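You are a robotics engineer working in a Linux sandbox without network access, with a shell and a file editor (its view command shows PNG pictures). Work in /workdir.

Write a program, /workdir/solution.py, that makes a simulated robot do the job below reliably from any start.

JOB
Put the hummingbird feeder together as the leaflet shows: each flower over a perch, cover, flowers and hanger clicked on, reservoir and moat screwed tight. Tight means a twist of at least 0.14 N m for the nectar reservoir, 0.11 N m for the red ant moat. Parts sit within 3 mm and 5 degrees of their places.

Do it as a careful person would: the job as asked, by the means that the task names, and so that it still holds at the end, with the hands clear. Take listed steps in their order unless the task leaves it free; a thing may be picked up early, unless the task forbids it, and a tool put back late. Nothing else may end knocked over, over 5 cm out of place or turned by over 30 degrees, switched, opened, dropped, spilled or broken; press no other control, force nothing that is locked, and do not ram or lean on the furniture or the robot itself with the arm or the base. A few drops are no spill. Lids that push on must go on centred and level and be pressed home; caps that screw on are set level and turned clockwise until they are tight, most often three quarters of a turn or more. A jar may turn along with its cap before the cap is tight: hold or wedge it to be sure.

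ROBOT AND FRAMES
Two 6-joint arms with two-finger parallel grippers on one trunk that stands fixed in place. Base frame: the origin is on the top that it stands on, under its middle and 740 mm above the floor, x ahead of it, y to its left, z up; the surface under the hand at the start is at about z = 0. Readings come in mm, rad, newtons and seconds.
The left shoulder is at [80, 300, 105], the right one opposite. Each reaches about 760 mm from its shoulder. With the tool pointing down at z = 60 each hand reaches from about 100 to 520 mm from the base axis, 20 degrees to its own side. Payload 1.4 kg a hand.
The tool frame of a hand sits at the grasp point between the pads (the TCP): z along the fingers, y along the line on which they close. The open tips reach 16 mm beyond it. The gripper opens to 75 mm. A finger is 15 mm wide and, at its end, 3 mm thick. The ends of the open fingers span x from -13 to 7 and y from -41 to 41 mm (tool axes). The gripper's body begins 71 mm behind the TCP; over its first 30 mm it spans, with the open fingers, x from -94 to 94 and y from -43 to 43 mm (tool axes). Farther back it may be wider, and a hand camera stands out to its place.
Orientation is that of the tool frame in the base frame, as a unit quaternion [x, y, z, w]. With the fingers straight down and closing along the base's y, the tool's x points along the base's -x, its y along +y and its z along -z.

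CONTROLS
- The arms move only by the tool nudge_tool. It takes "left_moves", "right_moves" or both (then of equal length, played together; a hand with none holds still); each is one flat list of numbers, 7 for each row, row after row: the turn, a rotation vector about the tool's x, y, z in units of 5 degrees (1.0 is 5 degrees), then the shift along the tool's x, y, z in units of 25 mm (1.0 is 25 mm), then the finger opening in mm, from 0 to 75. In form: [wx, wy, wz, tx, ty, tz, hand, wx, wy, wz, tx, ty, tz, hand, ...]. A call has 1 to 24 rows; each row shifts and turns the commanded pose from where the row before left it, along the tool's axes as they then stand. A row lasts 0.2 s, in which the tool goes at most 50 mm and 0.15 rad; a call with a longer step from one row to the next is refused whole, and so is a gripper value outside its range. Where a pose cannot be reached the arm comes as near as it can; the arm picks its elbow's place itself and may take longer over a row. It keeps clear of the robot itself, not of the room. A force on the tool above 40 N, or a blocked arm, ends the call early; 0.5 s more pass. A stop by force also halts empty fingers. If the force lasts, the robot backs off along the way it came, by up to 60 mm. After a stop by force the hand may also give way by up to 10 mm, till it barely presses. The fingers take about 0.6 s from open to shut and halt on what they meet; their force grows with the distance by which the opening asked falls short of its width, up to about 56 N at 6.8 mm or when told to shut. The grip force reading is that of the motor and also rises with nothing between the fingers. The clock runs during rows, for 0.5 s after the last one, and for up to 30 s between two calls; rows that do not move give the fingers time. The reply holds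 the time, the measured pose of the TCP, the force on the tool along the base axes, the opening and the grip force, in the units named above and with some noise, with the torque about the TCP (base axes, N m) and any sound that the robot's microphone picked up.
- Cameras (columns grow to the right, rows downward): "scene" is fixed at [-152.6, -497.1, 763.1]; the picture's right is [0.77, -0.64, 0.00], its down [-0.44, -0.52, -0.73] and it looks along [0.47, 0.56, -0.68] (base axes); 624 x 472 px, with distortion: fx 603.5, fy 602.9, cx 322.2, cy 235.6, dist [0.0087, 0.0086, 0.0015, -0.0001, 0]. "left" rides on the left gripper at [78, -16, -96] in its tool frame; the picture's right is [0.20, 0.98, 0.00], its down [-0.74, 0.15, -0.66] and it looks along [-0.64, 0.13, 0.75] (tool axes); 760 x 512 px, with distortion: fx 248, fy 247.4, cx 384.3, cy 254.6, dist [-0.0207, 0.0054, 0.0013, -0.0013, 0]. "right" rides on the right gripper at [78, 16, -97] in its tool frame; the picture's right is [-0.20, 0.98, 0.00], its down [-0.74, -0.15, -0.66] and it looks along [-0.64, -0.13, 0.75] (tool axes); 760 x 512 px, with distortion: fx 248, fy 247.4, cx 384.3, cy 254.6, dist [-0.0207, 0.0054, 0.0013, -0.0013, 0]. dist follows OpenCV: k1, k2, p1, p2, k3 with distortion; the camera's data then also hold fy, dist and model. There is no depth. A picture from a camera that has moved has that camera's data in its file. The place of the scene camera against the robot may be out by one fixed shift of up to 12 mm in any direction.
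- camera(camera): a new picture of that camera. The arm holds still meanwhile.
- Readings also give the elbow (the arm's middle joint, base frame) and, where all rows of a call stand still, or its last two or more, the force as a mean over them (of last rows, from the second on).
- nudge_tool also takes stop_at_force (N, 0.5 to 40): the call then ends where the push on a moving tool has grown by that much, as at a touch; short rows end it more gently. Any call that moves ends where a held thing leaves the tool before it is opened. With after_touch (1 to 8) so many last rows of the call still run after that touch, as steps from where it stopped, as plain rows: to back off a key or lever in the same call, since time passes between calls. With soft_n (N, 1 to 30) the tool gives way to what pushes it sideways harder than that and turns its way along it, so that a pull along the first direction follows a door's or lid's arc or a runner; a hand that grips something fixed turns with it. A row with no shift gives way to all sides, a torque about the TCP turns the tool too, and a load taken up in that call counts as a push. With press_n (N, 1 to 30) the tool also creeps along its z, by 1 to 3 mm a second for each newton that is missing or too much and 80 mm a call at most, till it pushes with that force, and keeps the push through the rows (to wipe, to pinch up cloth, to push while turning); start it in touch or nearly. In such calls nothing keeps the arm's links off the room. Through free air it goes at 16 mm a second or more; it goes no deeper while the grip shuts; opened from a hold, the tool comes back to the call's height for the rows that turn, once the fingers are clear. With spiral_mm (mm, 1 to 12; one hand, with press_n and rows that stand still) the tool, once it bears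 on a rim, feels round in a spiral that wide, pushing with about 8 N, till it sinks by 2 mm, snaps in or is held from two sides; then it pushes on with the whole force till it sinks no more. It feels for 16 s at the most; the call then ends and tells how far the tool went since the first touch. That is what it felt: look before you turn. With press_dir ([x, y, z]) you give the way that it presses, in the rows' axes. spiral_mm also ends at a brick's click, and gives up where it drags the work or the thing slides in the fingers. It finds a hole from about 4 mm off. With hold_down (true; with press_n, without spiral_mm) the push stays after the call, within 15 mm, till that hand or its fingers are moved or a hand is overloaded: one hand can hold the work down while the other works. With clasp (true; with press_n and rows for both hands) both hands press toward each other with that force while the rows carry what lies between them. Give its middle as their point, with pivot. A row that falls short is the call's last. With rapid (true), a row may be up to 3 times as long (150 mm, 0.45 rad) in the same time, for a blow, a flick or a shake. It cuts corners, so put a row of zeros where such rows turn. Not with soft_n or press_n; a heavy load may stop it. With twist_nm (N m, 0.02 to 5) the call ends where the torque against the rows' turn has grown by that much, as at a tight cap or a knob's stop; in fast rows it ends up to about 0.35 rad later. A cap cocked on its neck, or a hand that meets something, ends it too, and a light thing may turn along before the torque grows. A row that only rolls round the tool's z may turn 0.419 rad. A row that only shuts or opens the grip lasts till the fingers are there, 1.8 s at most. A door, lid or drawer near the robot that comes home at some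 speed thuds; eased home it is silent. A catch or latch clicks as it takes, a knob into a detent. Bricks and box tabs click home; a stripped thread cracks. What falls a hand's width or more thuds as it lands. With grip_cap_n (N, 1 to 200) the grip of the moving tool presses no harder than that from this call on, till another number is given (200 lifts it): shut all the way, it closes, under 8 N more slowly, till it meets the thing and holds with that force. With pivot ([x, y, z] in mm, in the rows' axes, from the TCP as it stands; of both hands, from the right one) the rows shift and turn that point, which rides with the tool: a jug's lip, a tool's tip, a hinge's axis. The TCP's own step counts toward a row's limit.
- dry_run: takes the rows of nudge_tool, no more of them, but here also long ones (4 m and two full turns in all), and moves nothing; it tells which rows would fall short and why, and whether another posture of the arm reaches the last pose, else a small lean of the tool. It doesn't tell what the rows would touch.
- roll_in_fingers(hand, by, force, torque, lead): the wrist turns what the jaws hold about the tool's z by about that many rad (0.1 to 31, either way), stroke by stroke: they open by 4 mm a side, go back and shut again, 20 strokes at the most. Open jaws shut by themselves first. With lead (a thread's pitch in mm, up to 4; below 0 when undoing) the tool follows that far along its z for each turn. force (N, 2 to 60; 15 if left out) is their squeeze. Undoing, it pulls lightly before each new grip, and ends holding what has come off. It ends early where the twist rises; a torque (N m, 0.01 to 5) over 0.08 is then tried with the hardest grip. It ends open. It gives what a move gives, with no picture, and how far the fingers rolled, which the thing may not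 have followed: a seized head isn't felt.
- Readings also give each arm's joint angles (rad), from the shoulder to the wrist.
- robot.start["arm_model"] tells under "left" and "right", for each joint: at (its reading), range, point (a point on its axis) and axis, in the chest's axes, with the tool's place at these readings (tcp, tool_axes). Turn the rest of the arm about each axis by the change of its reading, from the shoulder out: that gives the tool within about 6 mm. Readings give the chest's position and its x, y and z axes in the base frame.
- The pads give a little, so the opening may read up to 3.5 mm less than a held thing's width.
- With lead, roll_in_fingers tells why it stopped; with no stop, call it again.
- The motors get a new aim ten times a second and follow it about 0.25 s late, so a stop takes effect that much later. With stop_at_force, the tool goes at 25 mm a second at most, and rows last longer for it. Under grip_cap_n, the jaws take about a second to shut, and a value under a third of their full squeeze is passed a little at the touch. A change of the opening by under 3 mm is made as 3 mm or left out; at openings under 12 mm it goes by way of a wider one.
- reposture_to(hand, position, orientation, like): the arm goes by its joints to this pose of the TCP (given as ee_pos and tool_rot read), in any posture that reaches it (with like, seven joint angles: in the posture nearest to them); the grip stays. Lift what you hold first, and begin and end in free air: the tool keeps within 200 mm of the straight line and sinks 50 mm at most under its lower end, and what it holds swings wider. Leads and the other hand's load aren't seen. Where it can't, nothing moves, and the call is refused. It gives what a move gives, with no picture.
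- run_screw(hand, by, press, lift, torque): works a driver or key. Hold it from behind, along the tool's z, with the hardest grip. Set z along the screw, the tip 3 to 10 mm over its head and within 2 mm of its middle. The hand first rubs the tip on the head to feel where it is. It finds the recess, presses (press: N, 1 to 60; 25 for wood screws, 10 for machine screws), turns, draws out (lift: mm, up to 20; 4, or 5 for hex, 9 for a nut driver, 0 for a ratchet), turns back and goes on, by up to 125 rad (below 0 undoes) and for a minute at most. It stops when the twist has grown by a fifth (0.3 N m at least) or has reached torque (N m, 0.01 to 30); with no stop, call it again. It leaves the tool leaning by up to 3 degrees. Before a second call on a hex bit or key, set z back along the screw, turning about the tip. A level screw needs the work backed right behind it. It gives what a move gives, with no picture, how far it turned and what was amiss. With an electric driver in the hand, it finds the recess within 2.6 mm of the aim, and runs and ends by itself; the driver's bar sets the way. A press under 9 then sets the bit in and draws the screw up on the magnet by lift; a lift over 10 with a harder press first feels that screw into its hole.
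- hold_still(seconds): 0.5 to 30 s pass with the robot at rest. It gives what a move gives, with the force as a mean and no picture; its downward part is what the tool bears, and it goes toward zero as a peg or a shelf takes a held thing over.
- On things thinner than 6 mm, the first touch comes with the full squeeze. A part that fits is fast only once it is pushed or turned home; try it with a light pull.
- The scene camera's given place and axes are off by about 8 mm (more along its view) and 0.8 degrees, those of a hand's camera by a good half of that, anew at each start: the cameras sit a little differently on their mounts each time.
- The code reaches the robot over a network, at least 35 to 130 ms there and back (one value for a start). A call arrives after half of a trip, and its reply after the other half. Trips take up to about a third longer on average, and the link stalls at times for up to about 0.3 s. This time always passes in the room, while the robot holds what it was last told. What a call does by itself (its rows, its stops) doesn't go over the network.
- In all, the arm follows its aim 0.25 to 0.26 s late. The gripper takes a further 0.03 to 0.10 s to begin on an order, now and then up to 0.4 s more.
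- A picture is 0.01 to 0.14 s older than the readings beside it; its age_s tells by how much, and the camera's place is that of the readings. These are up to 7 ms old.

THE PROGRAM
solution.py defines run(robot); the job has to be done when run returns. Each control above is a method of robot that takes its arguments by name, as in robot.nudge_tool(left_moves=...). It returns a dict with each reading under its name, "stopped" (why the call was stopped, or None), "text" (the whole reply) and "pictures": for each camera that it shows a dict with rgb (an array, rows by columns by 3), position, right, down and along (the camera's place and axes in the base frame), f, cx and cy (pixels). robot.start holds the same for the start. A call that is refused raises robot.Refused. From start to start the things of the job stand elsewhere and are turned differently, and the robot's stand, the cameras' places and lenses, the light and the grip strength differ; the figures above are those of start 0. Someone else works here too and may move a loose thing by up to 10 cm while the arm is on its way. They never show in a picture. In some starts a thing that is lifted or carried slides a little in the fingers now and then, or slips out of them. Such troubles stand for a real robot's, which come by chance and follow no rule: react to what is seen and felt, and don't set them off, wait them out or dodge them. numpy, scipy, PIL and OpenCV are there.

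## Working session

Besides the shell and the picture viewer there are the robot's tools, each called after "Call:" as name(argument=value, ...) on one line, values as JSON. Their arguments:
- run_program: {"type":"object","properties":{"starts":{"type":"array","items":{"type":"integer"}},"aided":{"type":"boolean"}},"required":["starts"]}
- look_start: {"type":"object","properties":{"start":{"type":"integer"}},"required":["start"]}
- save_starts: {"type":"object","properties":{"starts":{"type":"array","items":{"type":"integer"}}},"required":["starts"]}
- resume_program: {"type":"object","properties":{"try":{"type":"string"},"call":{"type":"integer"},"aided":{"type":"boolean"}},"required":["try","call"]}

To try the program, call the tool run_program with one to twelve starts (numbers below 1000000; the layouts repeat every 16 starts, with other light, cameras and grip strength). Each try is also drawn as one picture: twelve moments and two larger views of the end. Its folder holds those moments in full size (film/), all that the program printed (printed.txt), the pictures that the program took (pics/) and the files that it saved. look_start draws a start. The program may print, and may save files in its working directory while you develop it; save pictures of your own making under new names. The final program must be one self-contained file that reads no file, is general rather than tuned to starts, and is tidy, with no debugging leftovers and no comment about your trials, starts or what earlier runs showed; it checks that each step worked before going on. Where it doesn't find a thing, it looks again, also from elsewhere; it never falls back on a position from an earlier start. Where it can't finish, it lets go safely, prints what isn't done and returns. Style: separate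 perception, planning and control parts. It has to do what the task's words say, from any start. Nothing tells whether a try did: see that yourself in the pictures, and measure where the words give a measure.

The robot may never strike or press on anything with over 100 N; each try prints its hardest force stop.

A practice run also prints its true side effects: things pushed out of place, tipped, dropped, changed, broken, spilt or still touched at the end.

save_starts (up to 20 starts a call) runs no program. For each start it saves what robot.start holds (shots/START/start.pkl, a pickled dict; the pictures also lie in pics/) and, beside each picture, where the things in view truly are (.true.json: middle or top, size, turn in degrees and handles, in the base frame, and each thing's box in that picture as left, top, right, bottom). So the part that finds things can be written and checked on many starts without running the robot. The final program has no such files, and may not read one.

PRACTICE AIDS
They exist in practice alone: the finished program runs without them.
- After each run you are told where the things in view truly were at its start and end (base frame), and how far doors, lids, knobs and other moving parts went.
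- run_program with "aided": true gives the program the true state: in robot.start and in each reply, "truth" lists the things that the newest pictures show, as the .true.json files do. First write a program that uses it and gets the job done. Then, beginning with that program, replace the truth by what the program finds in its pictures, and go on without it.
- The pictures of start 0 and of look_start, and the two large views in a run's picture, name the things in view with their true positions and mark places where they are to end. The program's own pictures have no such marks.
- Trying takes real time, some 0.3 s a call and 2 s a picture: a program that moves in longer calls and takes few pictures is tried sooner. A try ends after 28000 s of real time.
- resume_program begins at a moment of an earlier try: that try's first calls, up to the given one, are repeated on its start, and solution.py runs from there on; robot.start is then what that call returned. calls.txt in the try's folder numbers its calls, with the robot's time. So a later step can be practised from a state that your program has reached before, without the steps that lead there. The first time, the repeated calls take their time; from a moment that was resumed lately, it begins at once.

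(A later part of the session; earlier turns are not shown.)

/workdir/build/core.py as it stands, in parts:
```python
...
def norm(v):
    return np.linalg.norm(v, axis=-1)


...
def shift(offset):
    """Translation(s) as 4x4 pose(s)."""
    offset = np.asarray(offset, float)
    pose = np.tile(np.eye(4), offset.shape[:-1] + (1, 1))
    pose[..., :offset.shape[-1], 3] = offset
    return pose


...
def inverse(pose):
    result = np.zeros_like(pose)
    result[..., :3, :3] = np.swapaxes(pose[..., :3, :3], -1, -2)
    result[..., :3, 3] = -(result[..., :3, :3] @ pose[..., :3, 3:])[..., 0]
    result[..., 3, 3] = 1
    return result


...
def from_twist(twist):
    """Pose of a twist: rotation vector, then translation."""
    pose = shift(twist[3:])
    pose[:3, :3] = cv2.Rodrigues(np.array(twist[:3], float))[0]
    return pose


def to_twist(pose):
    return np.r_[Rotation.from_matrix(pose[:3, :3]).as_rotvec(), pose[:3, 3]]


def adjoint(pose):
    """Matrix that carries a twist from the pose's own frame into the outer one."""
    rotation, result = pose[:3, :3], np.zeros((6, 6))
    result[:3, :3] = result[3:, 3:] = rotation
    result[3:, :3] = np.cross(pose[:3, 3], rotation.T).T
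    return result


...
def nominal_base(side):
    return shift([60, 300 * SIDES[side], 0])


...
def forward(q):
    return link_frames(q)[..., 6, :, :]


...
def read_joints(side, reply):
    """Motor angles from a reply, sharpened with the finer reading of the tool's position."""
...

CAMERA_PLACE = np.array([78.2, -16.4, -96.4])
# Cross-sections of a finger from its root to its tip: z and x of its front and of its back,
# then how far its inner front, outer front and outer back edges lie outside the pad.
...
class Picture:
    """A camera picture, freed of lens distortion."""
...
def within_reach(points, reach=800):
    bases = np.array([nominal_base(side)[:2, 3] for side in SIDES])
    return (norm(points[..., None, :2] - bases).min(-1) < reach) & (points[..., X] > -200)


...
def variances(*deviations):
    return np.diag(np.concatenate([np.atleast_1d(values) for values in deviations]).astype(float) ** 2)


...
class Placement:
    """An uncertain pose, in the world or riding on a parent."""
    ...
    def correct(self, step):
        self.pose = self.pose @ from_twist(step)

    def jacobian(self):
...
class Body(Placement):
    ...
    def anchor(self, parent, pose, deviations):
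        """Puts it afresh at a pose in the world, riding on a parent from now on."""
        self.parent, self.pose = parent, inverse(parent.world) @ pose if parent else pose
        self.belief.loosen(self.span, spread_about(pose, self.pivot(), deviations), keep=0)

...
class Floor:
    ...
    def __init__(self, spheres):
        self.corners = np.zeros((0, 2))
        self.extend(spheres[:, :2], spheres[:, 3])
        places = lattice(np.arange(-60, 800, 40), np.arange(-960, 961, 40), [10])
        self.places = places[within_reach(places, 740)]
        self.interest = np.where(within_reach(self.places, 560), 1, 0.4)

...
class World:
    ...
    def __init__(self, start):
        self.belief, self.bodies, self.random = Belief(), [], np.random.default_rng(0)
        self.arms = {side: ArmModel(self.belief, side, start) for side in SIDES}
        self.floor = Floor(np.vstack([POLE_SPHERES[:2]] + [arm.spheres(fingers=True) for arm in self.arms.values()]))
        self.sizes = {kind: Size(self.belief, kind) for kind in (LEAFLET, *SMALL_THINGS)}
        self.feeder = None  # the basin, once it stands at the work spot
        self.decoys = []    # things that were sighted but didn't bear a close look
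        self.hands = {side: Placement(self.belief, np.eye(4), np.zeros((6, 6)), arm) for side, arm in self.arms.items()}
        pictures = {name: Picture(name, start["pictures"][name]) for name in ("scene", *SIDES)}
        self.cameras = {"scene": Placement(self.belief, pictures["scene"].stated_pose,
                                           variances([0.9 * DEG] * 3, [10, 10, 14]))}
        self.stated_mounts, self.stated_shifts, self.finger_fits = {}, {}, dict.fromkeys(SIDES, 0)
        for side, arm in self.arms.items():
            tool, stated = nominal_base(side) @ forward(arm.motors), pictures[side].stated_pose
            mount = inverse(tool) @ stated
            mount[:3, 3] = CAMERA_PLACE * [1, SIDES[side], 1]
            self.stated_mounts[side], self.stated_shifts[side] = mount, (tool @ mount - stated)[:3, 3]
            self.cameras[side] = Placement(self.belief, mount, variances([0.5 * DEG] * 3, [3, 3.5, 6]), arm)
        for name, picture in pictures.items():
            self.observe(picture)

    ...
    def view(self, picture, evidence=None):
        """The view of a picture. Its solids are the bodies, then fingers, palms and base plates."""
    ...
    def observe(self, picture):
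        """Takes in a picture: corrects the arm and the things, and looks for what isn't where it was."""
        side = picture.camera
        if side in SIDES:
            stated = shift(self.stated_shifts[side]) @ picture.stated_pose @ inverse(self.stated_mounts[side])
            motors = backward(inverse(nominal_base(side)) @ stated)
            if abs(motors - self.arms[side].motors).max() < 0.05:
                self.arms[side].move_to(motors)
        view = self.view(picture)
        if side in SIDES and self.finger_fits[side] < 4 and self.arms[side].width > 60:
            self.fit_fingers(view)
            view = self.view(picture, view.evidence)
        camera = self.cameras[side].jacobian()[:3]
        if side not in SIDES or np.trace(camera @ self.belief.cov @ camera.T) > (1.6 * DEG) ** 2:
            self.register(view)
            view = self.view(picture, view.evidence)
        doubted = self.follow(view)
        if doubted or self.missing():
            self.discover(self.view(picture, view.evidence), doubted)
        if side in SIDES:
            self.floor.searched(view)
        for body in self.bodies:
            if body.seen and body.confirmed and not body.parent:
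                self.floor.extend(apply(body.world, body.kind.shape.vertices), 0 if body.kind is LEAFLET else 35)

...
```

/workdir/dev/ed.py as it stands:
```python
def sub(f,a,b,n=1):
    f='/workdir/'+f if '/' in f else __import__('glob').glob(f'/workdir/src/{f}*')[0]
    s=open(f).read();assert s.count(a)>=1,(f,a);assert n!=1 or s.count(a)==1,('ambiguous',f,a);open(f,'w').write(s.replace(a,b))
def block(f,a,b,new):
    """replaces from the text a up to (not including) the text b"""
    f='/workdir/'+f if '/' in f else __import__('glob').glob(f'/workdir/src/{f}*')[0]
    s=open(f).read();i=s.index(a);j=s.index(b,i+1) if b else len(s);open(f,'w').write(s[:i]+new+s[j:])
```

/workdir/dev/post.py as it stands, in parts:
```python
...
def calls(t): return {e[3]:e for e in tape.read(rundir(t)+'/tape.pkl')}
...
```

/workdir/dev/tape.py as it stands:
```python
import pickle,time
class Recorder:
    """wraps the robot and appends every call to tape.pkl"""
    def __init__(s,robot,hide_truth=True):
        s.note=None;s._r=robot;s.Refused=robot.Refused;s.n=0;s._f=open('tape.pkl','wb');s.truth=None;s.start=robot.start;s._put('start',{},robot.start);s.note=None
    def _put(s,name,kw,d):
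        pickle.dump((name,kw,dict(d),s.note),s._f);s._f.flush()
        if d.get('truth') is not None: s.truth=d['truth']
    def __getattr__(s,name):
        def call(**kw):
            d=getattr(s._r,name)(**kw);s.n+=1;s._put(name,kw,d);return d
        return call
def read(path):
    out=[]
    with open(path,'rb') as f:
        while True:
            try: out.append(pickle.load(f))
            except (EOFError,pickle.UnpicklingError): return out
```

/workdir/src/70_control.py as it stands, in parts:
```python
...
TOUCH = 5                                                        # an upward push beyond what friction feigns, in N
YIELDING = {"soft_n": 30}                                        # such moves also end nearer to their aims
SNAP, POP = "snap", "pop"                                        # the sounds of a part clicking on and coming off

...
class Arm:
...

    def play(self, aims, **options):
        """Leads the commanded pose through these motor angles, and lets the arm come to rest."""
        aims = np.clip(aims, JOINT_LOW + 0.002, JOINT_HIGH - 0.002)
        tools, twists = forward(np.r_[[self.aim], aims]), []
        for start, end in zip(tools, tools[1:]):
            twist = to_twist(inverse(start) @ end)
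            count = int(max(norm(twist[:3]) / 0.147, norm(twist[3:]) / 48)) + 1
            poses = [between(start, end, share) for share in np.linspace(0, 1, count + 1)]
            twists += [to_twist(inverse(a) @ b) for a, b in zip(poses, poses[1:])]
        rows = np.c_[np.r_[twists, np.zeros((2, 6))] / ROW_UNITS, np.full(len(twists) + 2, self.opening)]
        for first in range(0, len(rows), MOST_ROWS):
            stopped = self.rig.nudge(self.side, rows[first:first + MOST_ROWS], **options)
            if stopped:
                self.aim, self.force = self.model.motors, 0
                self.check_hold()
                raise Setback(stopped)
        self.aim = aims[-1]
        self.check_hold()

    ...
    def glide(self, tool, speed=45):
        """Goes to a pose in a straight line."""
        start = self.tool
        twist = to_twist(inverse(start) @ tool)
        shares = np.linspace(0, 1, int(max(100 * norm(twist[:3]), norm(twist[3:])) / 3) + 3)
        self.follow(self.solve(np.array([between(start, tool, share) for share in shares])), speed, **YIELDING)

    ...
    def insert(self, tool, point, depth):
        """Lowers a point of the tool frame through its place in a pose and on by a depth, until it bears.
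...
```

```bash
cd /workdir; cat dev/pp; cat dev/ed.py; cat dev/harness.py; cat dev/mock.py | head -80; sed -n 1,40p src/40_edges.py
```

```text
#!/bin/bash
# runs stdin with post.py loaded
export OMP_NUM_THREADS=1; cd /workdir/dev; { echo "import sys;sys.path.insert(0,'/workdir/dev')"; echo "from post import *"; cat; } > /tmp/pp_$$.py; python3 /tmp/pp_$$.py; rm /tmp/pp_$$.py
def sub(f,a,b,n=1):
    f='/workdir/'+f if '/' in f else __import__('glob').glob(f'/workdir/src/{f}*')[0]
    s=open(f).read();assert s.count(a)>=1,(f,a);assert n!=1 or s.count(a)==1,('ambiguous',f,a);open(f,'w').write(s.replace(a,b))
def block(f,a,b,new):
    """replaces from the text a up to (not including) the text b"""
    f='/workdir/'+f if '/' in f else __import__('glob').glob(f'/workdir/src/{f}*')[0]
    s=open(f).read();i=s.index(a);j=s.index(b,i+1) if b else len(s);open(f,'w').write(s[:i]+new+s[j:])
"""dev wrapper: tape, log, checkpoints, resume"""
import sys,os,shutil,pickle,time,glob,traceback,json,collections,io
os.environ['OMP_NUM_THREADS']='1'
sys.path[:0]=['/workdir/build','/workdir/dev']
import core
from core import *
Body.presses=Body.attempts=0
np.set_printoptions(suppress=True,precision=1,linewidth=200)
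NAMES={'feeder basin':BASIN,'white baffle ring':BAFFLE,'green perch':PERCH,'feeder cover':COVER,'yellow flower port':FLOWER,'nectar reservoir':RESERVOIR,'red ant moat':MOAT,'hanger':HANGER,'drying block':BLOCK,'leaflet':LEAFLET}
KINDS={k.name:k for k in NAMES.values()}
class P(pickle.Pickler):
    def persistent_id(s,o):
        if isinstance(o,Kind): return ('kind',o.name)
        if isinstance(o,Step): return ('step',o.kind.name)
        if isinstance(o,Proxy): return ('robot',0)
class U(pickle.Unpickler):
    robot=None
    def persistent_load(s,p): return KINDS[p[1]] if p[0]=='kind' else next(t for t in STEPS if t.kind.name==p[1]) if p[0]=='step' else s.robot
def load_job(path,robot):
    u=U(open(path,'rb'));u.robot=robot;return u.load()
class Proxy:
    def __init__(s,robot,n=0,record=True):
        s.r=robot;s.Refused=robot.Refused;s.n=n;s.truth={};s.start=s.keep(robot.start,True);s.clock=robot.start.get('clock',0);s.pics=0
        s.f=open('tape.pkl','wb') if record else None;s.put('start',{},s.start)
    def keep(s,d,pics):
        d={k:d[k] for k in d.keys() if k!='pictures' or pics}
        if pics: d['pictures']={c:dict(p) for c,p in dict(d['pictures']).items()}
        s.last=d
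        return d
    def put(s,name,kw,d):
        if s.f: pickle.dump((name,kw,d,s.n),s.f);s.f.flush()
    def __getattr__(s,name):
        def call(**kw):
            d=s.keep(getattr(s.r,name)(**kw),name=='camera');s.n+=1;s.clock=d.get('clock',s.clock);s.put(name,kw,d);s.pics+=name=='camera'
            if name=='nudge_tool':
                side='left' if 'left_moves' in kw else 'right';rows=np.reshape(kw[side+'_moves'],(-1,7))
                log(f"  . {side[0]} {len(rows)}r F{np.array(d[side+'_wrist_force'])} Tz{d[side+'_wrist_torque'][2]:.2f} w{d[side+'_grip_width']:.1f} z{d[side+'_ee_pos'][2]:.1f}"+(f" STOP {d['stopped']}" if d['stopped'] else '')+(f" HEARD {d['heard']}" if d.get('heard') else ''))
            return d
        return call
G=dict(log=None,proxy=None,depth=0,hook=None)
def log(text):
    G['log'].write(f"{G['proxy'].n:4d} {G['proxy'].clock:6.0f} "+' '*G['depth']+text+'\n');G['log'].flush()
def short(a):
    if isinstance(a,Body): return f'{a.kind.name}@{a.middle.round()}'
    if isinstance(a,Step): return a.kind.name
    if isinstance(a,Kind): return a.name
    if isinstance(a,Move): return f'[{a.side} tilt{np.arccos(-a.tool[2,2])/DEG:.0f} at{a.tool[:3,3].round()} c{a.cost:.1f} b{[b.kind.name for b in a.blockers]} g{a.goal}]'
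    if isinstance(a,(str,bool,int)): return str(a)
    if isinstance(a,(float,np.floating,np.bool_)): return f'{a:.2f}'
    return ''
def report(w,truth):
    out=[];T=[(NAMES.get(t['name']),t) for t in truth or []]
    def err(b):
        c=[(norm(np.array(t['centre'])-b.middle),i) for i,(k,t) in enumerate(T) if k is b.kind]
        return b.middle-T[min(c)[1]][1]['centre'] if c and min(c)[0]<60 else None
    ref=err(w.feeder) if w.feeder in w.bodies else None
    for b in w.bodies:
        tag=('H' if isinstance(b.parent,ArmModel) else 'F' if b.parent or b is w.feeder else '')
        if not(b.seen or b.absent or tag=='H' or b.unsettled or not b.confirmed): continue
        e=err(b);s=b.kind.name[:3]+tag+('' if b.seen else '!' if b.absent else '-')+('' if b.confirmed else '?')+('~' if b.unsettled else '')
        if e is not None and b.kind is not LEAFLET:
            if tag and ref is not None and b is not w.feeder:
                if tag=='H' or b.unsettled: s+=str(e-ref).replace('  ',' ')
            else: s+=str(e).replace('  ',' ') if tag else f'{norm(e):.0f}'
        out.append(s)
    return ' '.join(out)
def instrument():
    def wrap_(cls,name,result=False):
        f=getattr(cls,name)
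        def g(self,*a,**kw):
            if not result: log(f"{name}({' '.join(filter(None,map(short,a)))})")
            G['depth']+=1;t=time.process_time()
            try: r=f(self,*a,**kw)
            except Setback as e:
                if not getattr(e,'told',0): e.told=1;log(f'SETBACK {e}')
                raise
            finally: G['depth']-=1
            if result: log(f"{name}({' '.join(filter(None,map(short,a)))}) -> {short(r)} {time.process_time()-t:.1f}s")
            return r
        setattr(cls,name,g)
    for cls,names in((Scout,'survey make_out search look_at_part'),(Handler,'let_go approach take set_down stow'),(Job,'put_on press press_again press_stack screw')):
        for n in names.split():
            if hasattr(cls,n): wrap_(cls,n)
    for cls,names in((Router,'pick place'),(Arm,'insert seek close travel'),(Job,'examine')):
        for n in names.split(): wrap_(cls,n,True)
    look=Rig.look;observe=World.observe
    def ob(w,picture):
        px=G['proxy']
        if px and px.f and px.n:
            os.makedirs('ws',exist_ok=True)
            with open(f'ws/{px.n}.pkl','wb') as f: P(f).dump(w)
        observe(w,picture)
    World.observe=ob
    def g(rig,cam):
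        t=time.process_time();look(rig,cam);log(f"LOOK {cam} {time.process_time()-t:.1f}s "+report(rig.world,G['proxy'].last.get('truth')))
        if G['hook']: G['hook'](rig,cam)
    Rig.look=g
    persist=Job.persist
    def p(job,action,*a,**kw):
        def act(*a):
            n=G['proxy'].n
            if G['proxy'].f:
                os.makedirs('ck',exist_ok=True)
                with open(f"ck/{n}_{G['proxy'].clock:.1f}.pkl",'wb') as f: P(f).dump(job)
            log(f"== CK {action.__name__} {' '.join(map(short,a))}");return action(*a)
        return persist(job,act,*a,**kw)
    Job.persist=p
def run(robot):
    t0=time.time();shutil.copy('/workdir/build/core.py','core_used.py');G['log']=open('log.txt','w');instrument()
    clock=robot.start['clock']
    if clock>0:
        c=json.load(open('/workdir/dev/resume.json'));path,=glob.glob(f"/workdir/runs/{c['try']}*/ck/{c['call']}_*.pkl")
        px=G['proxy']=Proxy(robot,c['call']);job=load_job(path,px);job.rig.reply=px.start
        if not hasattr(job.rig,'sounds'): job.rig.sounds=set(c.get('sounds',[]))
    else:
        px=G['proxy']=Proxy(robot);job=Job(px);log('START '+report(job.world,robot.start.get('truth')))
    limit=json.load(open('/workdir/dev/limit.json')) if os.path.exists('/workdir/dev/limit.json') else {}
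    class Enough(BaseException): pass
    buf=io.StringIO();out=sys.stdout;count=[0]
    def pr(*a):
        text=' '.join(map(str,a));log('PRINT '+text);buf.write(f'[{px.n}] '+text.replace('Trying again: ','')+' ')
        count[0]+='Trying' in text
        if count[0]>=limit.get('setbacks',99): raise Enough
    core.print=pr
    adv=Job.advance;rounds=collections.Counter()
    def a(job,step):
        rounds[step]+=1
        if step.kind.name==limit.get('until') or rounds[step]>2*step.kind.count+6+(step.kind is PERCH)*5: raise Enough
        return adv(job,step)
    Job.advance=a
    try:
        if limit.get('exp'): exec(open('/workdir/dev/'+limit['exp']).read(),dict(globals(),job=job,px=px,limit=limit))
        else: job.run()
    except Enough: buf.write('ENOUGH')
    except Exception: log(traceback.format_exc());buf.write(traceback.format_exc()[-500:])
    print(buf.getvalue()[-900:]);print(f'calls {px.n} pics {px.pics} clock {px.clock:.0f} real {time.time()-t0:.0f} cpu {time.process_time():.0f}')
import sys;sys.path.insert(0,'/workdir/dev')
from data import *
import core,collections,traceback,io,contextlib
def layout(s):
    T={}
    for c in('scene','left','right'):
        for t in json.load(open(f'/workdir/shots/{s}/pics/000_{c}.true.json'))['things']: T[(t['name'],tuple(t['centre']))]=t
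    try:
        for t in json.load(open(f'/workdir/dev/extra{s}.json')): T[(t['name'],tuple(t['centre']))]=t
    except FileNotFoundError: pass
    return [true_pose(t) for t in T.values()]
class Robot:
    class Refused(Exception): pass
    def __init__(s,k):
        s.start=start(k);s.q={x:read_joints(x,s.start) for x in SIDES};s.w=dict.fromkeys(SIDES,75.);s.calls=0;s.pics=0;s.time=0;s.heard=None;s.twist=0;s.job=None;s.worst=(99,);s.log=[];s.screwed=collections.Counter()
    def nudge_tool(s,left_moves=None,right_moves=None,**kw):
        side='left' if left_moves else 'right';rows=np.reshape(left_moves or right_moves,(-1,7));assert len(rows)<=24 and np.isfinite(rows).all()
        P=forward(s.q[side]);Q=[]
        for r in rows:
            tw=r[:6]*ROW_UNITS;assert norm(tw[:3])<=.15 and norm(tw[3:])<=50 and 0<=r[6]<=75;P=P@from_twist(tw);Q.append(backward(P));assert np.isfinite(Q[-1]).all()
        s.q[side]=Q[-1];w=s.job.world;arm=w.arms[side];tool=arm.base.world@forward(Q[-1]+arm.errors(Q[-1]))
        near=min(((norm(apply(b.world,g.height*UP)-apply(tool,g.point)),i,b,g) for i,b in enumerate(w.bodies) if b.kind in GRIPS for g in GRIPS[b.kind]+tuple(g for g in FAR_GRIPS if g.kind is b.kind)+((TOP_GRIPS[b.kind],) if b.kind in TOP_GRIPS else ())),key=lambda x:x[0])
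        if rows[-1,6]==0:
            if s.w[side]!=getattr(s,'held'+side,None): s.w[side]=near[3].width if near[0]<6 else 0;setattr(s,'held'+side,s.w[side])
        else: s.w[side]=rows[-1,6];setattr(s,'held'+side,None)
        if len(Q)>6:
            room=Room(w,side,without=[near[2]] if near[0]<30 and not s.job.arms[side].held else []);Q=np.array(Q);c=room.clearance(Q+arm.errors(Q[-1]),s.w[side]);m=c.least[2:-4].min()
            if m<s.worst[0] and m<min(c.least[0],c.least[-1])-1: s.worst=(round(m,1),s.calls,side)
        s.calls+=1;s.time+=len(rows)*.2+.6;d=dict(stopped=None,heard=s.heard);s.heard=None
        for x,q in s.q.items():
            g=-SIDES[x];d[x+'_joint angles']=[g*q[0],q[1],0,q[2],q[3],g*q[4]+np.pi/2,g*q[5]];d[x+'_ee_pos']=(nominal_base(x)@forward(q))[:3,3];d[x+'_grip_width']=s.w[x];d[x+'_wrist_force']=[0,0,0];d[x+'_wrist_torque']=[0,0,s.twist]
        return d
def simulate(k,verbose=False):
    T=layout(k);r=Robot(k);stats=collections.Counter();times=collections.Counter()
    def observe(w,pic):
        if not w.bodies:
            for kind,P in T:
                b=Body(w.belief,kind);w.bodies.append(b);b.anchor(None,P,ON_TABLE);b.confirmed=b.turn_known=True
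                w.floor.extend(apply(P,kind.shape.vertices),0 if kind is LEAFLET else 35)
        for b in w.bodies: b.seen=True
    World.observe=observe;World.uncertainty=lambda *a:.3
    def look(rig,cam): r.pics+=1;observe(rig.world,None)
    Rig.look=look
    def bear(a,force,attitude,point,turn=0.,lead=0.):
        BEAR(a,0,attitude,point,turn,lead)
        if force>=20: a.rig.sounds.add('snap')
        if turn:
            key='res' if a.tool[2,3]<170 else 'moat';r.screwed[key]-=turn;a.rig.reply[a.side+'_wrist_torque']=[0,0,.4 if r.screwed[key]>{'res':2,'moat':3}[key]*2*np.pi else .05]
    Arm.bear=bear;Arm.despite_friction=lambda a,path:np.array([a.model.motors_for(q) for q in path])
    def lower(a,tool): LOWER(a,tool);a.ease(tool);return 0
    Arm.lower=lower;Arm.insert=lambda a,tool,point,depth:a.lower(raised(tool,-depth))
    ev=[]
    def wrapm(cls,name,f):
        def g(self,*a,**kw):
            if f: ev.append(f(self,*a));verbose and print(r.calls,ev[-1],file=sys.stderr)
            t=time.time()
            try: return ORIG[cls,name](self,*a,**kw)
            finally: times[name]+=time.time()-t
        ORIG.setdefault((cls,name),getattr(cls,name));setattr(cls,name,g)
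    tilt=lambda m:f'{m.side[0].upper()}{np.arccos(-m.tool[2,2])/DEG:.0f}'
    wrapm(Handler,'take',lambda h,b,m:f'{b.kind.name[:3]}:{tilt(m)}');wrapm(Handler,'set_down',lambda h,b,m:f'v{tilt(m)}');wrapm(Handler,'stow',lambda h,b,*a:'STOW')
    wrapm(Job,'put_on',lambda j,st,b,m,seat:f'>{tilt(m)}');wrapm(Job,'grasp_on_top',lambda j,b,m:f'top{tilt(m) if m else None}')
    wrapm(Router,'pick',None);wrapm(Router,'place',None);wrapm(Arm,'travel',None)
    t0=time.time();job=r.job=Job(r);out=io.StringIO()
    with contextlib.redirect_stdout(out):
        try: job.run()
        except Exception: print(traceback.format_exc()[-900:])
    msgs=collections.Counter(out.getvalue().strip().split('\n'))
    print(f'L{k} {time.time()-t0:.0f}s calls {r.calls} pics {r.pics} sim {r.time:.0f}s worst {r.worst} site {None if job.site is None else job.site[:2,3]}',{a:round(b) for a,b in times.items() if a in('pick','place','travel')});print('  ',' '.join(ev)[:700])
    for m,n in msgs.items():
        if 'put together' not in m: print('   !',n,m)
    return job
BEAR,LOWER,ORIG=Arm.bear,Arm.lower,{}
if __name__=='__main__':
    for k in map(int,sys.argv[1].split(',')): simulate(k,len(sys.argv)>2)
# ======================================================================================
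# Perception: pictures and outlines
# ======================================================================================

FAR = 1e6


@lru_cache(maxsize=None)
def undistortion(fx, fy, cx, cy, distortion, size):
    matrix = np.array([[fx, 0, cx], [0, fy, cy], [0, 0, 1]])
    return cv2.initUndistortRectifyMap(matrix, np.array(distortion), None, matrix, size, cv2.CV_32FC1)


class Picture:
    """A camera picture, freed of lens distortion."""

    def __init__(self, camera, data):
        self.camera = camera
        self.focal = np.array([data["f"], data.get("fy", data["f"])], float)
        self.centre = np.array([data["cx"], data["cy"]], float)
        self.size = np.array(data["rgb"].shape[1::-1])
        maps = undistortion(*self.focal, *self.centre, tuple(data.get("dist", np.zeros(5))), tuple(self.size))
        self.rgb = cv2.remap(data["rgb"], *maps, cv2.INTER_CUBIC, borderMode=cv2.BORDER_REPLICATE).astype(np.float32)
        self.valid = (maps[0] > 1) & (maps[1] > 1) & (maps[0] < self.size[0] - 2) & (maps[1] < self.size[1] - 2)
        u, _, vt = np.linalg.svd(np.array([data["right"], data["down"], data["along"]], float).T)
        self.stated_pose = shift(data["position"])
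        self.stated_pose[:3, :3] = u @ vt

    @cached_property
    def lab(self):
        return cv2.cvtColor(self.rgb / 255, cv2.COLOR_RGB2Lab)

    def pixels(self, points):
        """Where points of the camera frame show in the picture."""
        return points[..., :2] / np.maximum(points[..., 2:], 1) * self.focal + self.centre

    def rays(self, pixels):
        slopes = (pixels - self.centre) / self.focal
        return np.concatenate([slopes, np.ones_like(slopes[..., :1])], -1)
```

```bash
cd /workdir; ls dev; ls runs | tail -30; cat dev/grasps16.py
```

```text
__pycache__
ba.py
base0.py
build.py
calib.py
data.py
ed.py
eng.py
errm.py
exp_jitter.py
exp_spiral.py
final.py
fitfing.py
grasps16.py
harness.py
kin0.py
lg.sh
lib1.py
lib2.py
limit.json
mock.py
post.py
pp
prof.py
reach.py
replay.py
resume.json
shapes.py
sheet.py
show.py
sight.py
solution_harness.py
tape.py
twist.py
versions
yaw.py
052_start20
052_start21
052_start23
052_start26
052_start30
053_start30
054_start32
054_start33
054_start35
054_start38
054_start40
054_start41
054_start43
054_start44
054_start45
054_start47
055_start50
055_start57
056_start48
056_start49
056_start51
056_start52
056_start53
056_start55
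056_start56
056_start58
056_start59
056_start60
056_start62
056_start63
import sys;sys.path.insert(0,'/workdir/dev')
from mock import *
def world(k):
    T=layout(k)
    def observe(w,pic):
        if not w.bodies:
            for kind,P in T:
                b=Body(w.belief,kind);w.bodies.append(b);b.anchor(None,P,ON_TABLE);b.confirmed=b.turn_known=True
                w.floor.extend(apply(P,kind.shape.vertices),0 if kind is LEAFLET else 35)
    World.observe=observe
    return World(start(k))
if __name__=='__main__':
  for k in range(16):
    w=world(k)
    for b in w.bodies:
        if b.kind not in GRIPS: continue
        n=[];m=[]
        for side in SIDES:
            B=Bench(w,side,b)
            n.append([int((B.costs(b.world@g.grasps,g,34,g.penalties(side)<np.inf)<np.inf).sum()) for g in GRIPS[b.kind]+tuple(g for g in FAR_GRIPS if g.kind is b.kind and not within_reach(b.middle,520))]);m.append(int(sum((B.costs(b.world@g.grasps,g,34,g.penalties(side)<np.inf,False)<np.inf).sum() for g in GRIPS[b.kind]+tuple(g for g in FAR_GRIPS if g.kind is b.kind and not within_reach(b.middle,520)))))
        d=[(b.middle-nominal_base(s)[:3,3])[:2] for s in SIDES];d=min(d,key=norm)
        if np.sum(n)<8 or norm(d)>570: print(k,b.kind.name,b.middle.round(),'r',round(norm(d)),'axis rel. outward',round(wrap(np.arctan2(b.world[1,2],b.world[0,2])-np.arctan2(d[1],d[0]))/DEG),n,m)
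  for k,gs in GRIPS.items():
    if len(gs)>1: print(k.name,[np.isfinite(g.penalties('left')).sum(0).tolist() for g in gs])
```

```bash
cd /workdir; cat dev/post.py; dev/pp <<'E'
C=calls('056_start56')
print(type(C),len(C))
for c in list(C)[:12] if not isinstance(C,dict) else [C[k] for k in list(C)[:12]]:
    print(c[0],list(c[2].keys()))
E
```

```text
"""offline: replays a recorded try from a checkpoint with the current code's perception"""
import sys;sys.path[:0]=['/workdir/dev']
import harness as H
from harness import *
import tape
from sheet import sheet
def u8(rgb,g=1): return (255*(np.clip(rgb,0,255)/255)**g).astype(np.uint8)
def rundir(t): return glob.glob(f'/workdir/runs/{t}*')[0] if '_' not in t or not os.path.isdir(f'/workdir/runs/{t}') else f'/workdir/runs/{t}'
@lru_cache(maxsize=2)
def calls(t): return {e[3]:e for e in tape.read(rundir(t)+'/tape.pkl')}
class Stop(BaseException): pass
class Player:
    class Refused(Exception): pass
    def __init__(s,t,n,end): s.c=calls(t);s.n=n;s.end=end;s.start=s.c[min(s.c)][2] if n==min(s.c) else dict(s.c[n][2],pictures={})
    def shut(s,kw): return [(k,kw[k][-1]==0) for k in kw if k.endswith('moves')]
    def __getattr__(s,name):
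        def call(**kw):
            if s.n>=s.end or s.n+1 not in s.c: raise Stop
            if name=='camera':
                while s.c[s.n+1][0]!='camera':
                    s.n+=1;s.last=s.c[s.n][2]
                    for side,m in s.job.world.arms.items(): m.move_to(read_joints(side,s.last));m.width=s.last[side+'_grip_width']
                    if s.n>=s.end or s.n+1 not in s.c: raise Stop
                if s.c[s.n+1][1]!=kw: print('DIVERGED at',s.n);raise Stop
            elif s.c[s.n+1][0]!=name or (s.shut(kw)!=s.shut(s.c[s.n+1][1]) and 0):
                G['proxy'].n=s.n-1;return dict(s.last,heard=None)
            if name!='camera':
                k=s.n+1
                while k in s.c and s.c[k][0]==name and s.shut(kw)!=s.shut(s.c[k][1]): k+=1
                if k not in s.c or s.c[k][0]!=name: G['proxy'].n=s.n-1;return dict(s.last,heard=None)
                s.n=k-1
            s.n+=1;G['proxy'].n=s.n-1;e=s.c[s.n]
            if name!='camera': s.last=e[2]
            return e[2]
        return call
_ins=[]
def play(t,end,hook=None,verbose=False,first=None):
    """runs the job on the tape from the last checkpoint before `first or end` up to call `end`"""
    cks={int(os.path.basename(f).split('_')[0]):f for f in glob.glob(rundir(t)+'/ck/*.pkl')}
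    n=max(k for k in cks if k<=(end-1 if first is None else first))
    G['log']=sys.stdout if verbose else open(os.devnull,'w');G['hook']=hook
    if not _ins: instrument();_ins.append(1)
    pl=Player(t,n,end);px=G['proxy']=Proxy(pl,n,record=False);pl.last=calls(t)[max(k for k in calls(t) if k<=n and calls(t)[k][0]!='camera')][2]
    job=pl.job=load_job(cks[n],px) if n else Job(px);job.rig.reply=pl.last
    core.print=lambda *a:log('PRINT '+' '.join(map(str,a)))
    try: job.run()
    except Stop: pass
    return job
def pic(t,n): e=calls(t)[n];c=e[1]['camera'];return Picture(c,e[2]['pictures'][c])
def truth(t,n): return calls(t)[n][2].get('truth')
def draw(w,pic,scale=1):
    v=w.view(pic);im=u8(cv2.resize(pic.rgb,None,fx=scale,fy=scale,interpolation=cv2.INTER_CUBIC),.75)
    for i,(sh,pose) in enumerate(v.solids[:-4]):
        o=trace(pic,v.solids,i);b=v.bodies[i] if i<len(v.bodies) else None
        col=(255,255,0) if b is None else (0,255,255) if b.seen else (0,0,255) if b.confirmed else (255,0,255)
        for u in pic.pixels(apply(pose,o.points)): cv2.circle(im,tuple((((u+.5)*scale-.5)*16).astype(int).tolist()),9,col,-1,cv2.LINE_AA,4)
    return im
def closeup(w,pic,b,n=480,reach=2,marks=True,pad=.6):
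    v=w.view(pic);solids,kinds,i=v.solids,v.kinds,v.bodies.index(b)
    sh,P=solids[i];u=pic.pixels(apply(P,sh.vertices)).clip(0,pic.size);c=(u.min(0)+u.max(0))/2;h=(u.max(0)-u.min(0)).max()*pad+3;k=n/2/h
    im=u8(cv2.warpAffine(pic.rgb,np.array([[k,0,n/2-k*c[0]],[0,k,n/2-k*c[1]]]),(n,n),flags=cv2.INTER_CUBIC))
    o,con=visible_outline(v,solids,i,kinds)
    if len(o)>2 and marks:
        X_=apply(P,o.points);off,st=find_edges(pic,pic.pixels(X_),o.normals,con,reach);on=edge_equations(pic,P,o,con,reach)[2]
        for u,nn,f,s_,ok,out in zip(pic.pixels(X_),o.normals,off,st,on,con.any(1)):
            a=tuple((((u-c)*k+n/2)*16).astype(int).tolist());e=tuple((((u+nn*f-c)*k+n/2)*16).astype(int).tolist())
            col=((0,255,0) if out else (0,200,255)) if ok else (255,0,0) if s_>2 else (0,0,255)
            cv2.circle(im,a,16,col,-1,cv2.LINE_AA,4);cv2.line(im,a,e,col,1,cv2.LINE_AA,4)
    return np.ascontiguousarray(im[::-1,::-1]) if pic.camera!='scene' else im
def before(t,n): return load_job(f'{rundir(t)}/ws/{n}.pkl',None)
def after(t,n): w=before(t,n);w.observe(pic(t,n));return w
def focus(w,kind,cam): return max(w.of_kind(kind),key=lambda b:(isinstance(b.parent,ArmModel),b.unsettled,b.seen,-norm(b.middle-w.cameras[cam].world[:3,3])))
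def shots(t,ns,kind,n=400,raw=False,pad=.6,state=after):
    ims=[]
    for k in ns:
        w=state(t,k);p=pic(t,k);b=focus(w,kind,p.camera)
        for m in ([False,True] if raw else [True]):
            im=closeup(w,p,b,n,marks=m,pad=pad);cv2.putText(im,str(k),(4,16),0,.5,(255,255,0));ims.append(im)
    return ims
<class 'dict'> 1044
start ['stopped', 'text', 'clock', 'left_ee_pos', 'left_tool_rot', 'left_wrist_force', 'left_wrist_torque', 'left_grip_width', 'left_grasp_force', 'left_joint angles', 'left_elbow', 'right_ee_pos', 'right_tool_rot', 'right_wrist_force', 'right_wrist_torque', 'right_grip_width', 'right_grasp_force', 'right_joint angles', 'right_elbow', 'chest position', 'chest axes', 'truth', 'pictures', 'arm_model']
nudge_tool ['stopped', 'text', 'clock', 'left_ee_pos', 'left_tool_rot', 'left_wrist_force', 'left_mean force', 'left_wrist_torque', 'left_grip_width', 'left_grasp_force', 'left_joint angles', 'left_elbow', 'right_ee_pos', 'right_tool_rot', 'right_wrist_force', 'right_mean force', 'right_wrist_torque', 'right_grip_width', 'right_grasp_force', 'right_joint angles', 'right_elbow', "left joints allow a turn about the tool's z of", 'chest position', 'chest axes', 'truth']
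camera ['stopped', 'text', 'taken', 'truth', 'pictures']
nudge_tool ['stopped', 'text', 'clock', 'left_ee_pos', 'left_tool_rot', 'left_wrist_force', 'left_mean force', 'left_wrist_torque', 'left_grip_width', 'left_grasp_force', 'left_joint angles', 'left_elbow', 'right_ee_pos', 'right_tool_rot', 'right_wrist_force', 'right_mean force', 'right_wrist_torque', 'right_grip_width', 'right_grasp_force', 'right_joint angles', 'right_elbow', "left joints allow a turn about the tool's z of", 'chest position', 'chest axes', 'truth']
camera ['stopped', 'text', 'taken', 'truth', 'pictures']
nudge_tool ['stopped', 'text', 'clock', 'left_ee_pos', 'left_tool_rot', 'left_wrist_force', 'left_mean force', 'left_wrist_torque', 'left_grip_width', 'left_grasp_force', 'left_joint angles', 'left_elbow', 'right_ee_pos', 'right_tool_rot', 'right_wrist_force', 'right_mean force', 'right_wrist_torque', 'right_grip_width', 'right_grasp_force', 'right_joint angles', 'right_elbow', "left joints allow a turn about the tool's z of", 'chest position', 'chest axes', 'truth']
camera ['stopped', 'text', 'taken', 'truth', 'pictures']
nudge_tool ['stopped', 'text', 'clock', 'left_ee_pos', 'left_tool_rot', 'left_wrist_force', 'left_mean force', 'left_wrist_torque', 'left_grip_width', 'left_grasp_force', 'left_joint angles', 'left_elbow', 'right_ee_pos', 'right_tool_rot', 'right_wrist_force', 'right_mean force', 'right_wrist_torque', 'right_grip_width', 'right_grasp_force', 'right_joint angles', 'right_elbow', "left joints allow a turn about the tool's z of", 'chest position', 'chest axes', 'truth']
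camera ['stopped', 'text', 'taken', 'truth', 'pictures']
nudge_tool ['stopped', 'text', 'clock', 'left_ee_pos', 'left_tool_rot', 'left_wrist_force', 'left_mean force', 'left_wrist_torque', 'left_grip_width', 'left_grasp_force', 'left_joint angles', 'left_elbow', 'right_ee_pos', 'right_tool_rot', 'right_wrist_force', 'right_mean force', 'right_wrist_torque', 'right_grip_width', 'right_grasp_force', 'right_joint angles', 'right_elbow', "left joints allow a turn about the tool's z of", 'chest position', 'chest axes', 'truth']
nudge_tool ['stopped', 'text', 'clock', 'left_ee_pos', 'left_tool_rot', 'left_wrist_force', 'left_mean force', 'left_wrist_torque', 'left_grip_width', 'left_grasp_force', 'left_joint angles', 'left_elbow', 'right_ee_pos', 'right_tool_rot', 'right_wrist_force', 'right_mean force', 'right_wrist_torque', 'right_grip_width', 'right_grasp_force', 'right_joint angles', 'right_elbow', "left joints allow a turn about the tool's z of", 'chest position', 'chest axes', 'truth']
camera ['stopped', 'text', 'taken', 'truth', 'pictures']
```

```bash
cd /workdir; dev/pp <<'E'
for t in ['056_start56','056_start59','056_start48']:
    C=calls(t); last=C[0][2]; M={}
    out=[]
    for side in SIDES:
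        M[side]=inverse(nominal_base(side)@forward(read_joints(side,last)))@Picture(side,last['pictures'][side]).stated_pose
    for n in sorted(C)[1:]:
        e=C[n]
        if e[0]!='camera': last=e[2];continue
        s=e[1]['camera']
        if s=='scene': continue
        d=e[2]['pictures'][s]
        u,_,vt=np.linalg.svd(np.array([d["right"], d["down"], d["along"]], float).T);P=shift(d['position']);P[:3,:3]=u@vt
        tw=to_twist(inverse(nominal_base(s)@forward(read_joints(s,last))@M[s])@P)
        out.append([norm(tw[:3])/DEG,norm(tw[3:])])
    out=np.array(out);np.set_printoptions(precision=2)
    print(t,len(out),np.percentile(out,[50,90,99,100],axis=0).T)
E
```

```text
056_start56 243 [[0.12 0.19 0.23 0.24]
 [1.02 1.84 1.98 2.34]]
056_start59 143 [[0.11 0.17 0.21 0.49]
 [1.19 1.87 2.16 2.19]]
056_start48 136 [[0.09 0.14 0.18 0.21]
 [0.75 1.35 1.84 1.92]]
```

```bash
cd /workdir; dev/pp <<'E'
from scipy.optimize import least_squares
np.set_printoptions(precision=2)
for t in ['056_start56','056_start59','056_start48']:
    C=calls(t); last=C[0][2]; D={s:[] for s in SIDES}
    for n in sorted(C)[1:]:
        e=C[n]
        if e[0]!='camera': last=e[2];continue
        s=e[1]['camera']
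        if s=='scene': continue
        d=e[2]['pictures'][s]
        u,_,vt=np.linalg.svd(np.array([d["right"], d["down"], d["along"]], float).T);P=shift(d['position']);P[:3,:3]=u@vt
        D[s].append((nominal_base(s)@forward(read_joints(s,last)),P))
    for s in SIDES:
        M0=inverse(D[s][0][0])@D[s][0][1]
        def res(x): return np.concatenate([to_twist(inverse(from_twist(x[:6])@T@M0@from_twist(x[6:]))@P)*[200,200,200,1,1,1] for T,P in D[s]])
        r=least_squares(res,np.zeros(12));R=r.fun.reshape(-1,6)
        print(t,s,len(R),'world',r.x[:3]/DEG,r.x[3:6],'mount',(M0@from_twist(r.x[6:]))[:3,3],'rot deg',np.percentile(norm(R[:,:3])/200/DEG,[50,90,100]),'pos',np.percentile(norm(R[:,3:]),[50,90,100]))
E
```

```text
056_start56 left 156 world [ 0.02  0.03 -0.01] [0.28 0.95 0.06] mount [ 81.08 -16.82 -93.92] rot deg [0.06 0.09 0.14] pos [0.24 0.39 0.74]
056_start56 right 87 world [ 0.01  0.02 -0.01] [-0.59 -0.34  0.74] mount [ 78.19  16.2  -96.32] rot deg [0.05 0.08 0.16] pos [0.28 0.38 0.64]
056_start59 left 46 world [-0.02 -0.01 -0.01] [ 0.92 -0.43  0.09] mount [ 78.27 -16.23 -96.25] rot deg [0.05 0.09 0.15] pos [0.23 0.39 0.54]
056_start59 right 97 world [-0.01 -0.    0.  ] [-0.52  0.58  0.54] mount [ 78.24  16.2  -96.44] rot deg [0.05 0.09 0.44] pos [0.25 0.35 2.16]
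056_start48 left 54 world [-0.01 -0.04 -0.01] [-0.39 -0.68 -0.19] mount [ 78.19 -16.27 -96.48] rot deg [0.06 0.09 0.13] pos [0.21 0.41 0.65]
056_start48 right 82 world [-0.01 -0.03 -0.01] [0.65 0.34 0.38] mount [ 78.27  16.21 -96.41] rot deg [0.06 0.08 0.12] pos [0.22 0.39 0.57]
```

```bash
cd /workdir; python3 - <<'E'
import sys;sys.path.insert(0,'/workdir/dev')
from ed import *
# 1 stated mounts
block('55','        self.stated_mounts, self.stated_shifts','        for name, picture in pictures.items():','''        self.finger_fits = dict.fromkeys(SIDES, 0)
        for side, arm in self.arms.items():
            self.cameras[side] = Placement(self.belief, inverse(nominal_base(side) @ forward(arm.motors))
                                           @ pictures[side].stated_pose, variances([0.5 * DEG] * 3, [3, 3.5, 6]), arm)
''')
block('55','        side = picture.camera\n        if side in SIDES:\n            stated','        if side in SIDES and self.finger_fits','''        side, view = picture.camera, self.view(picture)
''')
sub('30','CAMERA_PLACE = np.array([78.2, -16.4, -96.4])\n','')
# 6 orthonormal
sub('55','''        self.parent, self.pose = parent, inverse(parent.world) @ pose if parent else pose
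''','''        self.parent, self.pose = parent, rigid(inverse(parent.world) @ pose if parent else pose)
''')
sub('10','''def adjoint(pose):''','''def rigid(pose):
    """The pose, freed of rounding errors that would grow from product to product."""
    return from_twist(to_twist(pose))


def adjoint(pose):''')
sub('50','''        self.pose = self.pose @ from_twist(step)
''','''        self.pose = rigid(self.pose @ from_twist(step))
''')
# 2 yielding
sub('70','''YIELDING = {"soft_n": 30}                                        # such moves also end nearer to their aims
''','''STRETCHED = 65 * DEG                                             # with a straighter elbow, yielding moves stray
''')
sub('70','''    def play(self, aims, **options):
        """Leads the commanded pose through these motor angles, and lets the arm come to rest."""
        aims = np.clip(aims, JOINT_LOW + 0.002, JOINT_HIGH - 0.002)
''','''    def play(self, aims, yielding=False, **options):
        """Leads the commanded pose through these motor angles, and lets the arm come to rest.

        A yielding move gives way to a hard push from the side, and also ends nearer to its aim.
        """
        aims = np.clip(aims, JOINT_LOW + 0.002, JOINT_HIGH - 0.002)
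        if yielding and aims[:, ELBOW].min() > STRETCHED:
            options["soft_n"] = 30
''')
sub('70','**YIELDING','yielding=True',3)
sub('55','within_reach(places, 740)','within_reach(places, 780)')
sub('55','np.arange(-60, 800, 40), np.arange(-960, 961, 40)','np.arange(-60, 841, 40), np.arange(-1000, 1001, 40)')
E
grep -n "yielding" src/70_control.py; grep -n "CAMERA_PLACE\|stated_" -r src dev/*.py | head
```

```text
11:STRETCHED = 65 * DEG                                             # with a straighter elbow, yielding moves stray
90:    def play(self, aims, yielding=False, **options):
93:        A yielding move gives way to a hard push from the side, and also ends nearer to its aim.
96:        if yielding and aims[:, ELBOW].min() > STRETCHED:
169:        self.follow(self.solve(np.array([between(start, tool, share) for share in shares])), speed, yielding=True)
194:                   yielding=True)
223:        self.play(np.linspace(self.aim, goal, 3)[1:], yielding=True)
src/40_edges.py:26:        self.stated_pose = shift(data["position"])
src/40_edges.py:27:        self.stated_pose[:3, :3] = u @ vt
src/55_world.py:98:        self.cameras = {"scene": Placement(self.belief, pictures["scene"].stated_pose,
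src/55_world.py:103:                                           @ pictures[side].stated_pose, variances([0.5 * DEG] * 3, [3, 3.5, 6]), arm)
dev/fitfing.py:17:    M=inverse(nominal_base(side)@forward(read_joints(side,d)))@Picture(side,d['pictures'][side]).stated_pose;M[:3,3]=[78.2,-16.4*SIDES[side],-96.4];return M
```

```bash
cd /workdir; dev/pp <<'E'
# elbow angles at fine moves in all runs: where were soft moves used
import collections
for t in ['056_start56','056_start59','056_start48','056_start53']:
    C=calls(t);e=[]
    for n in sorted(C)[1:]:
        c=C[n]
        if c[0]=='nudge_tool' and 'soft_n' in c[1]:
            s='left' if 'left_moves' in c[1] else 'right';e.append(read_joints(s,c[2])[2]/DEG)
    print(t,len(e),np.histogram(e,[0,45,55,65,75,85,95,110,180])[0])
E
```

```text
056_start56 400 [  2   7  10  64 109 102  26  80]
056_start59 169 [ 6 19  5  3 46 54  9 27]
056_start48 223 [ 0  0  0 16 42 48 78 39]
056_start53 225 [ 0  0 16 29 36 65 29 50]
```

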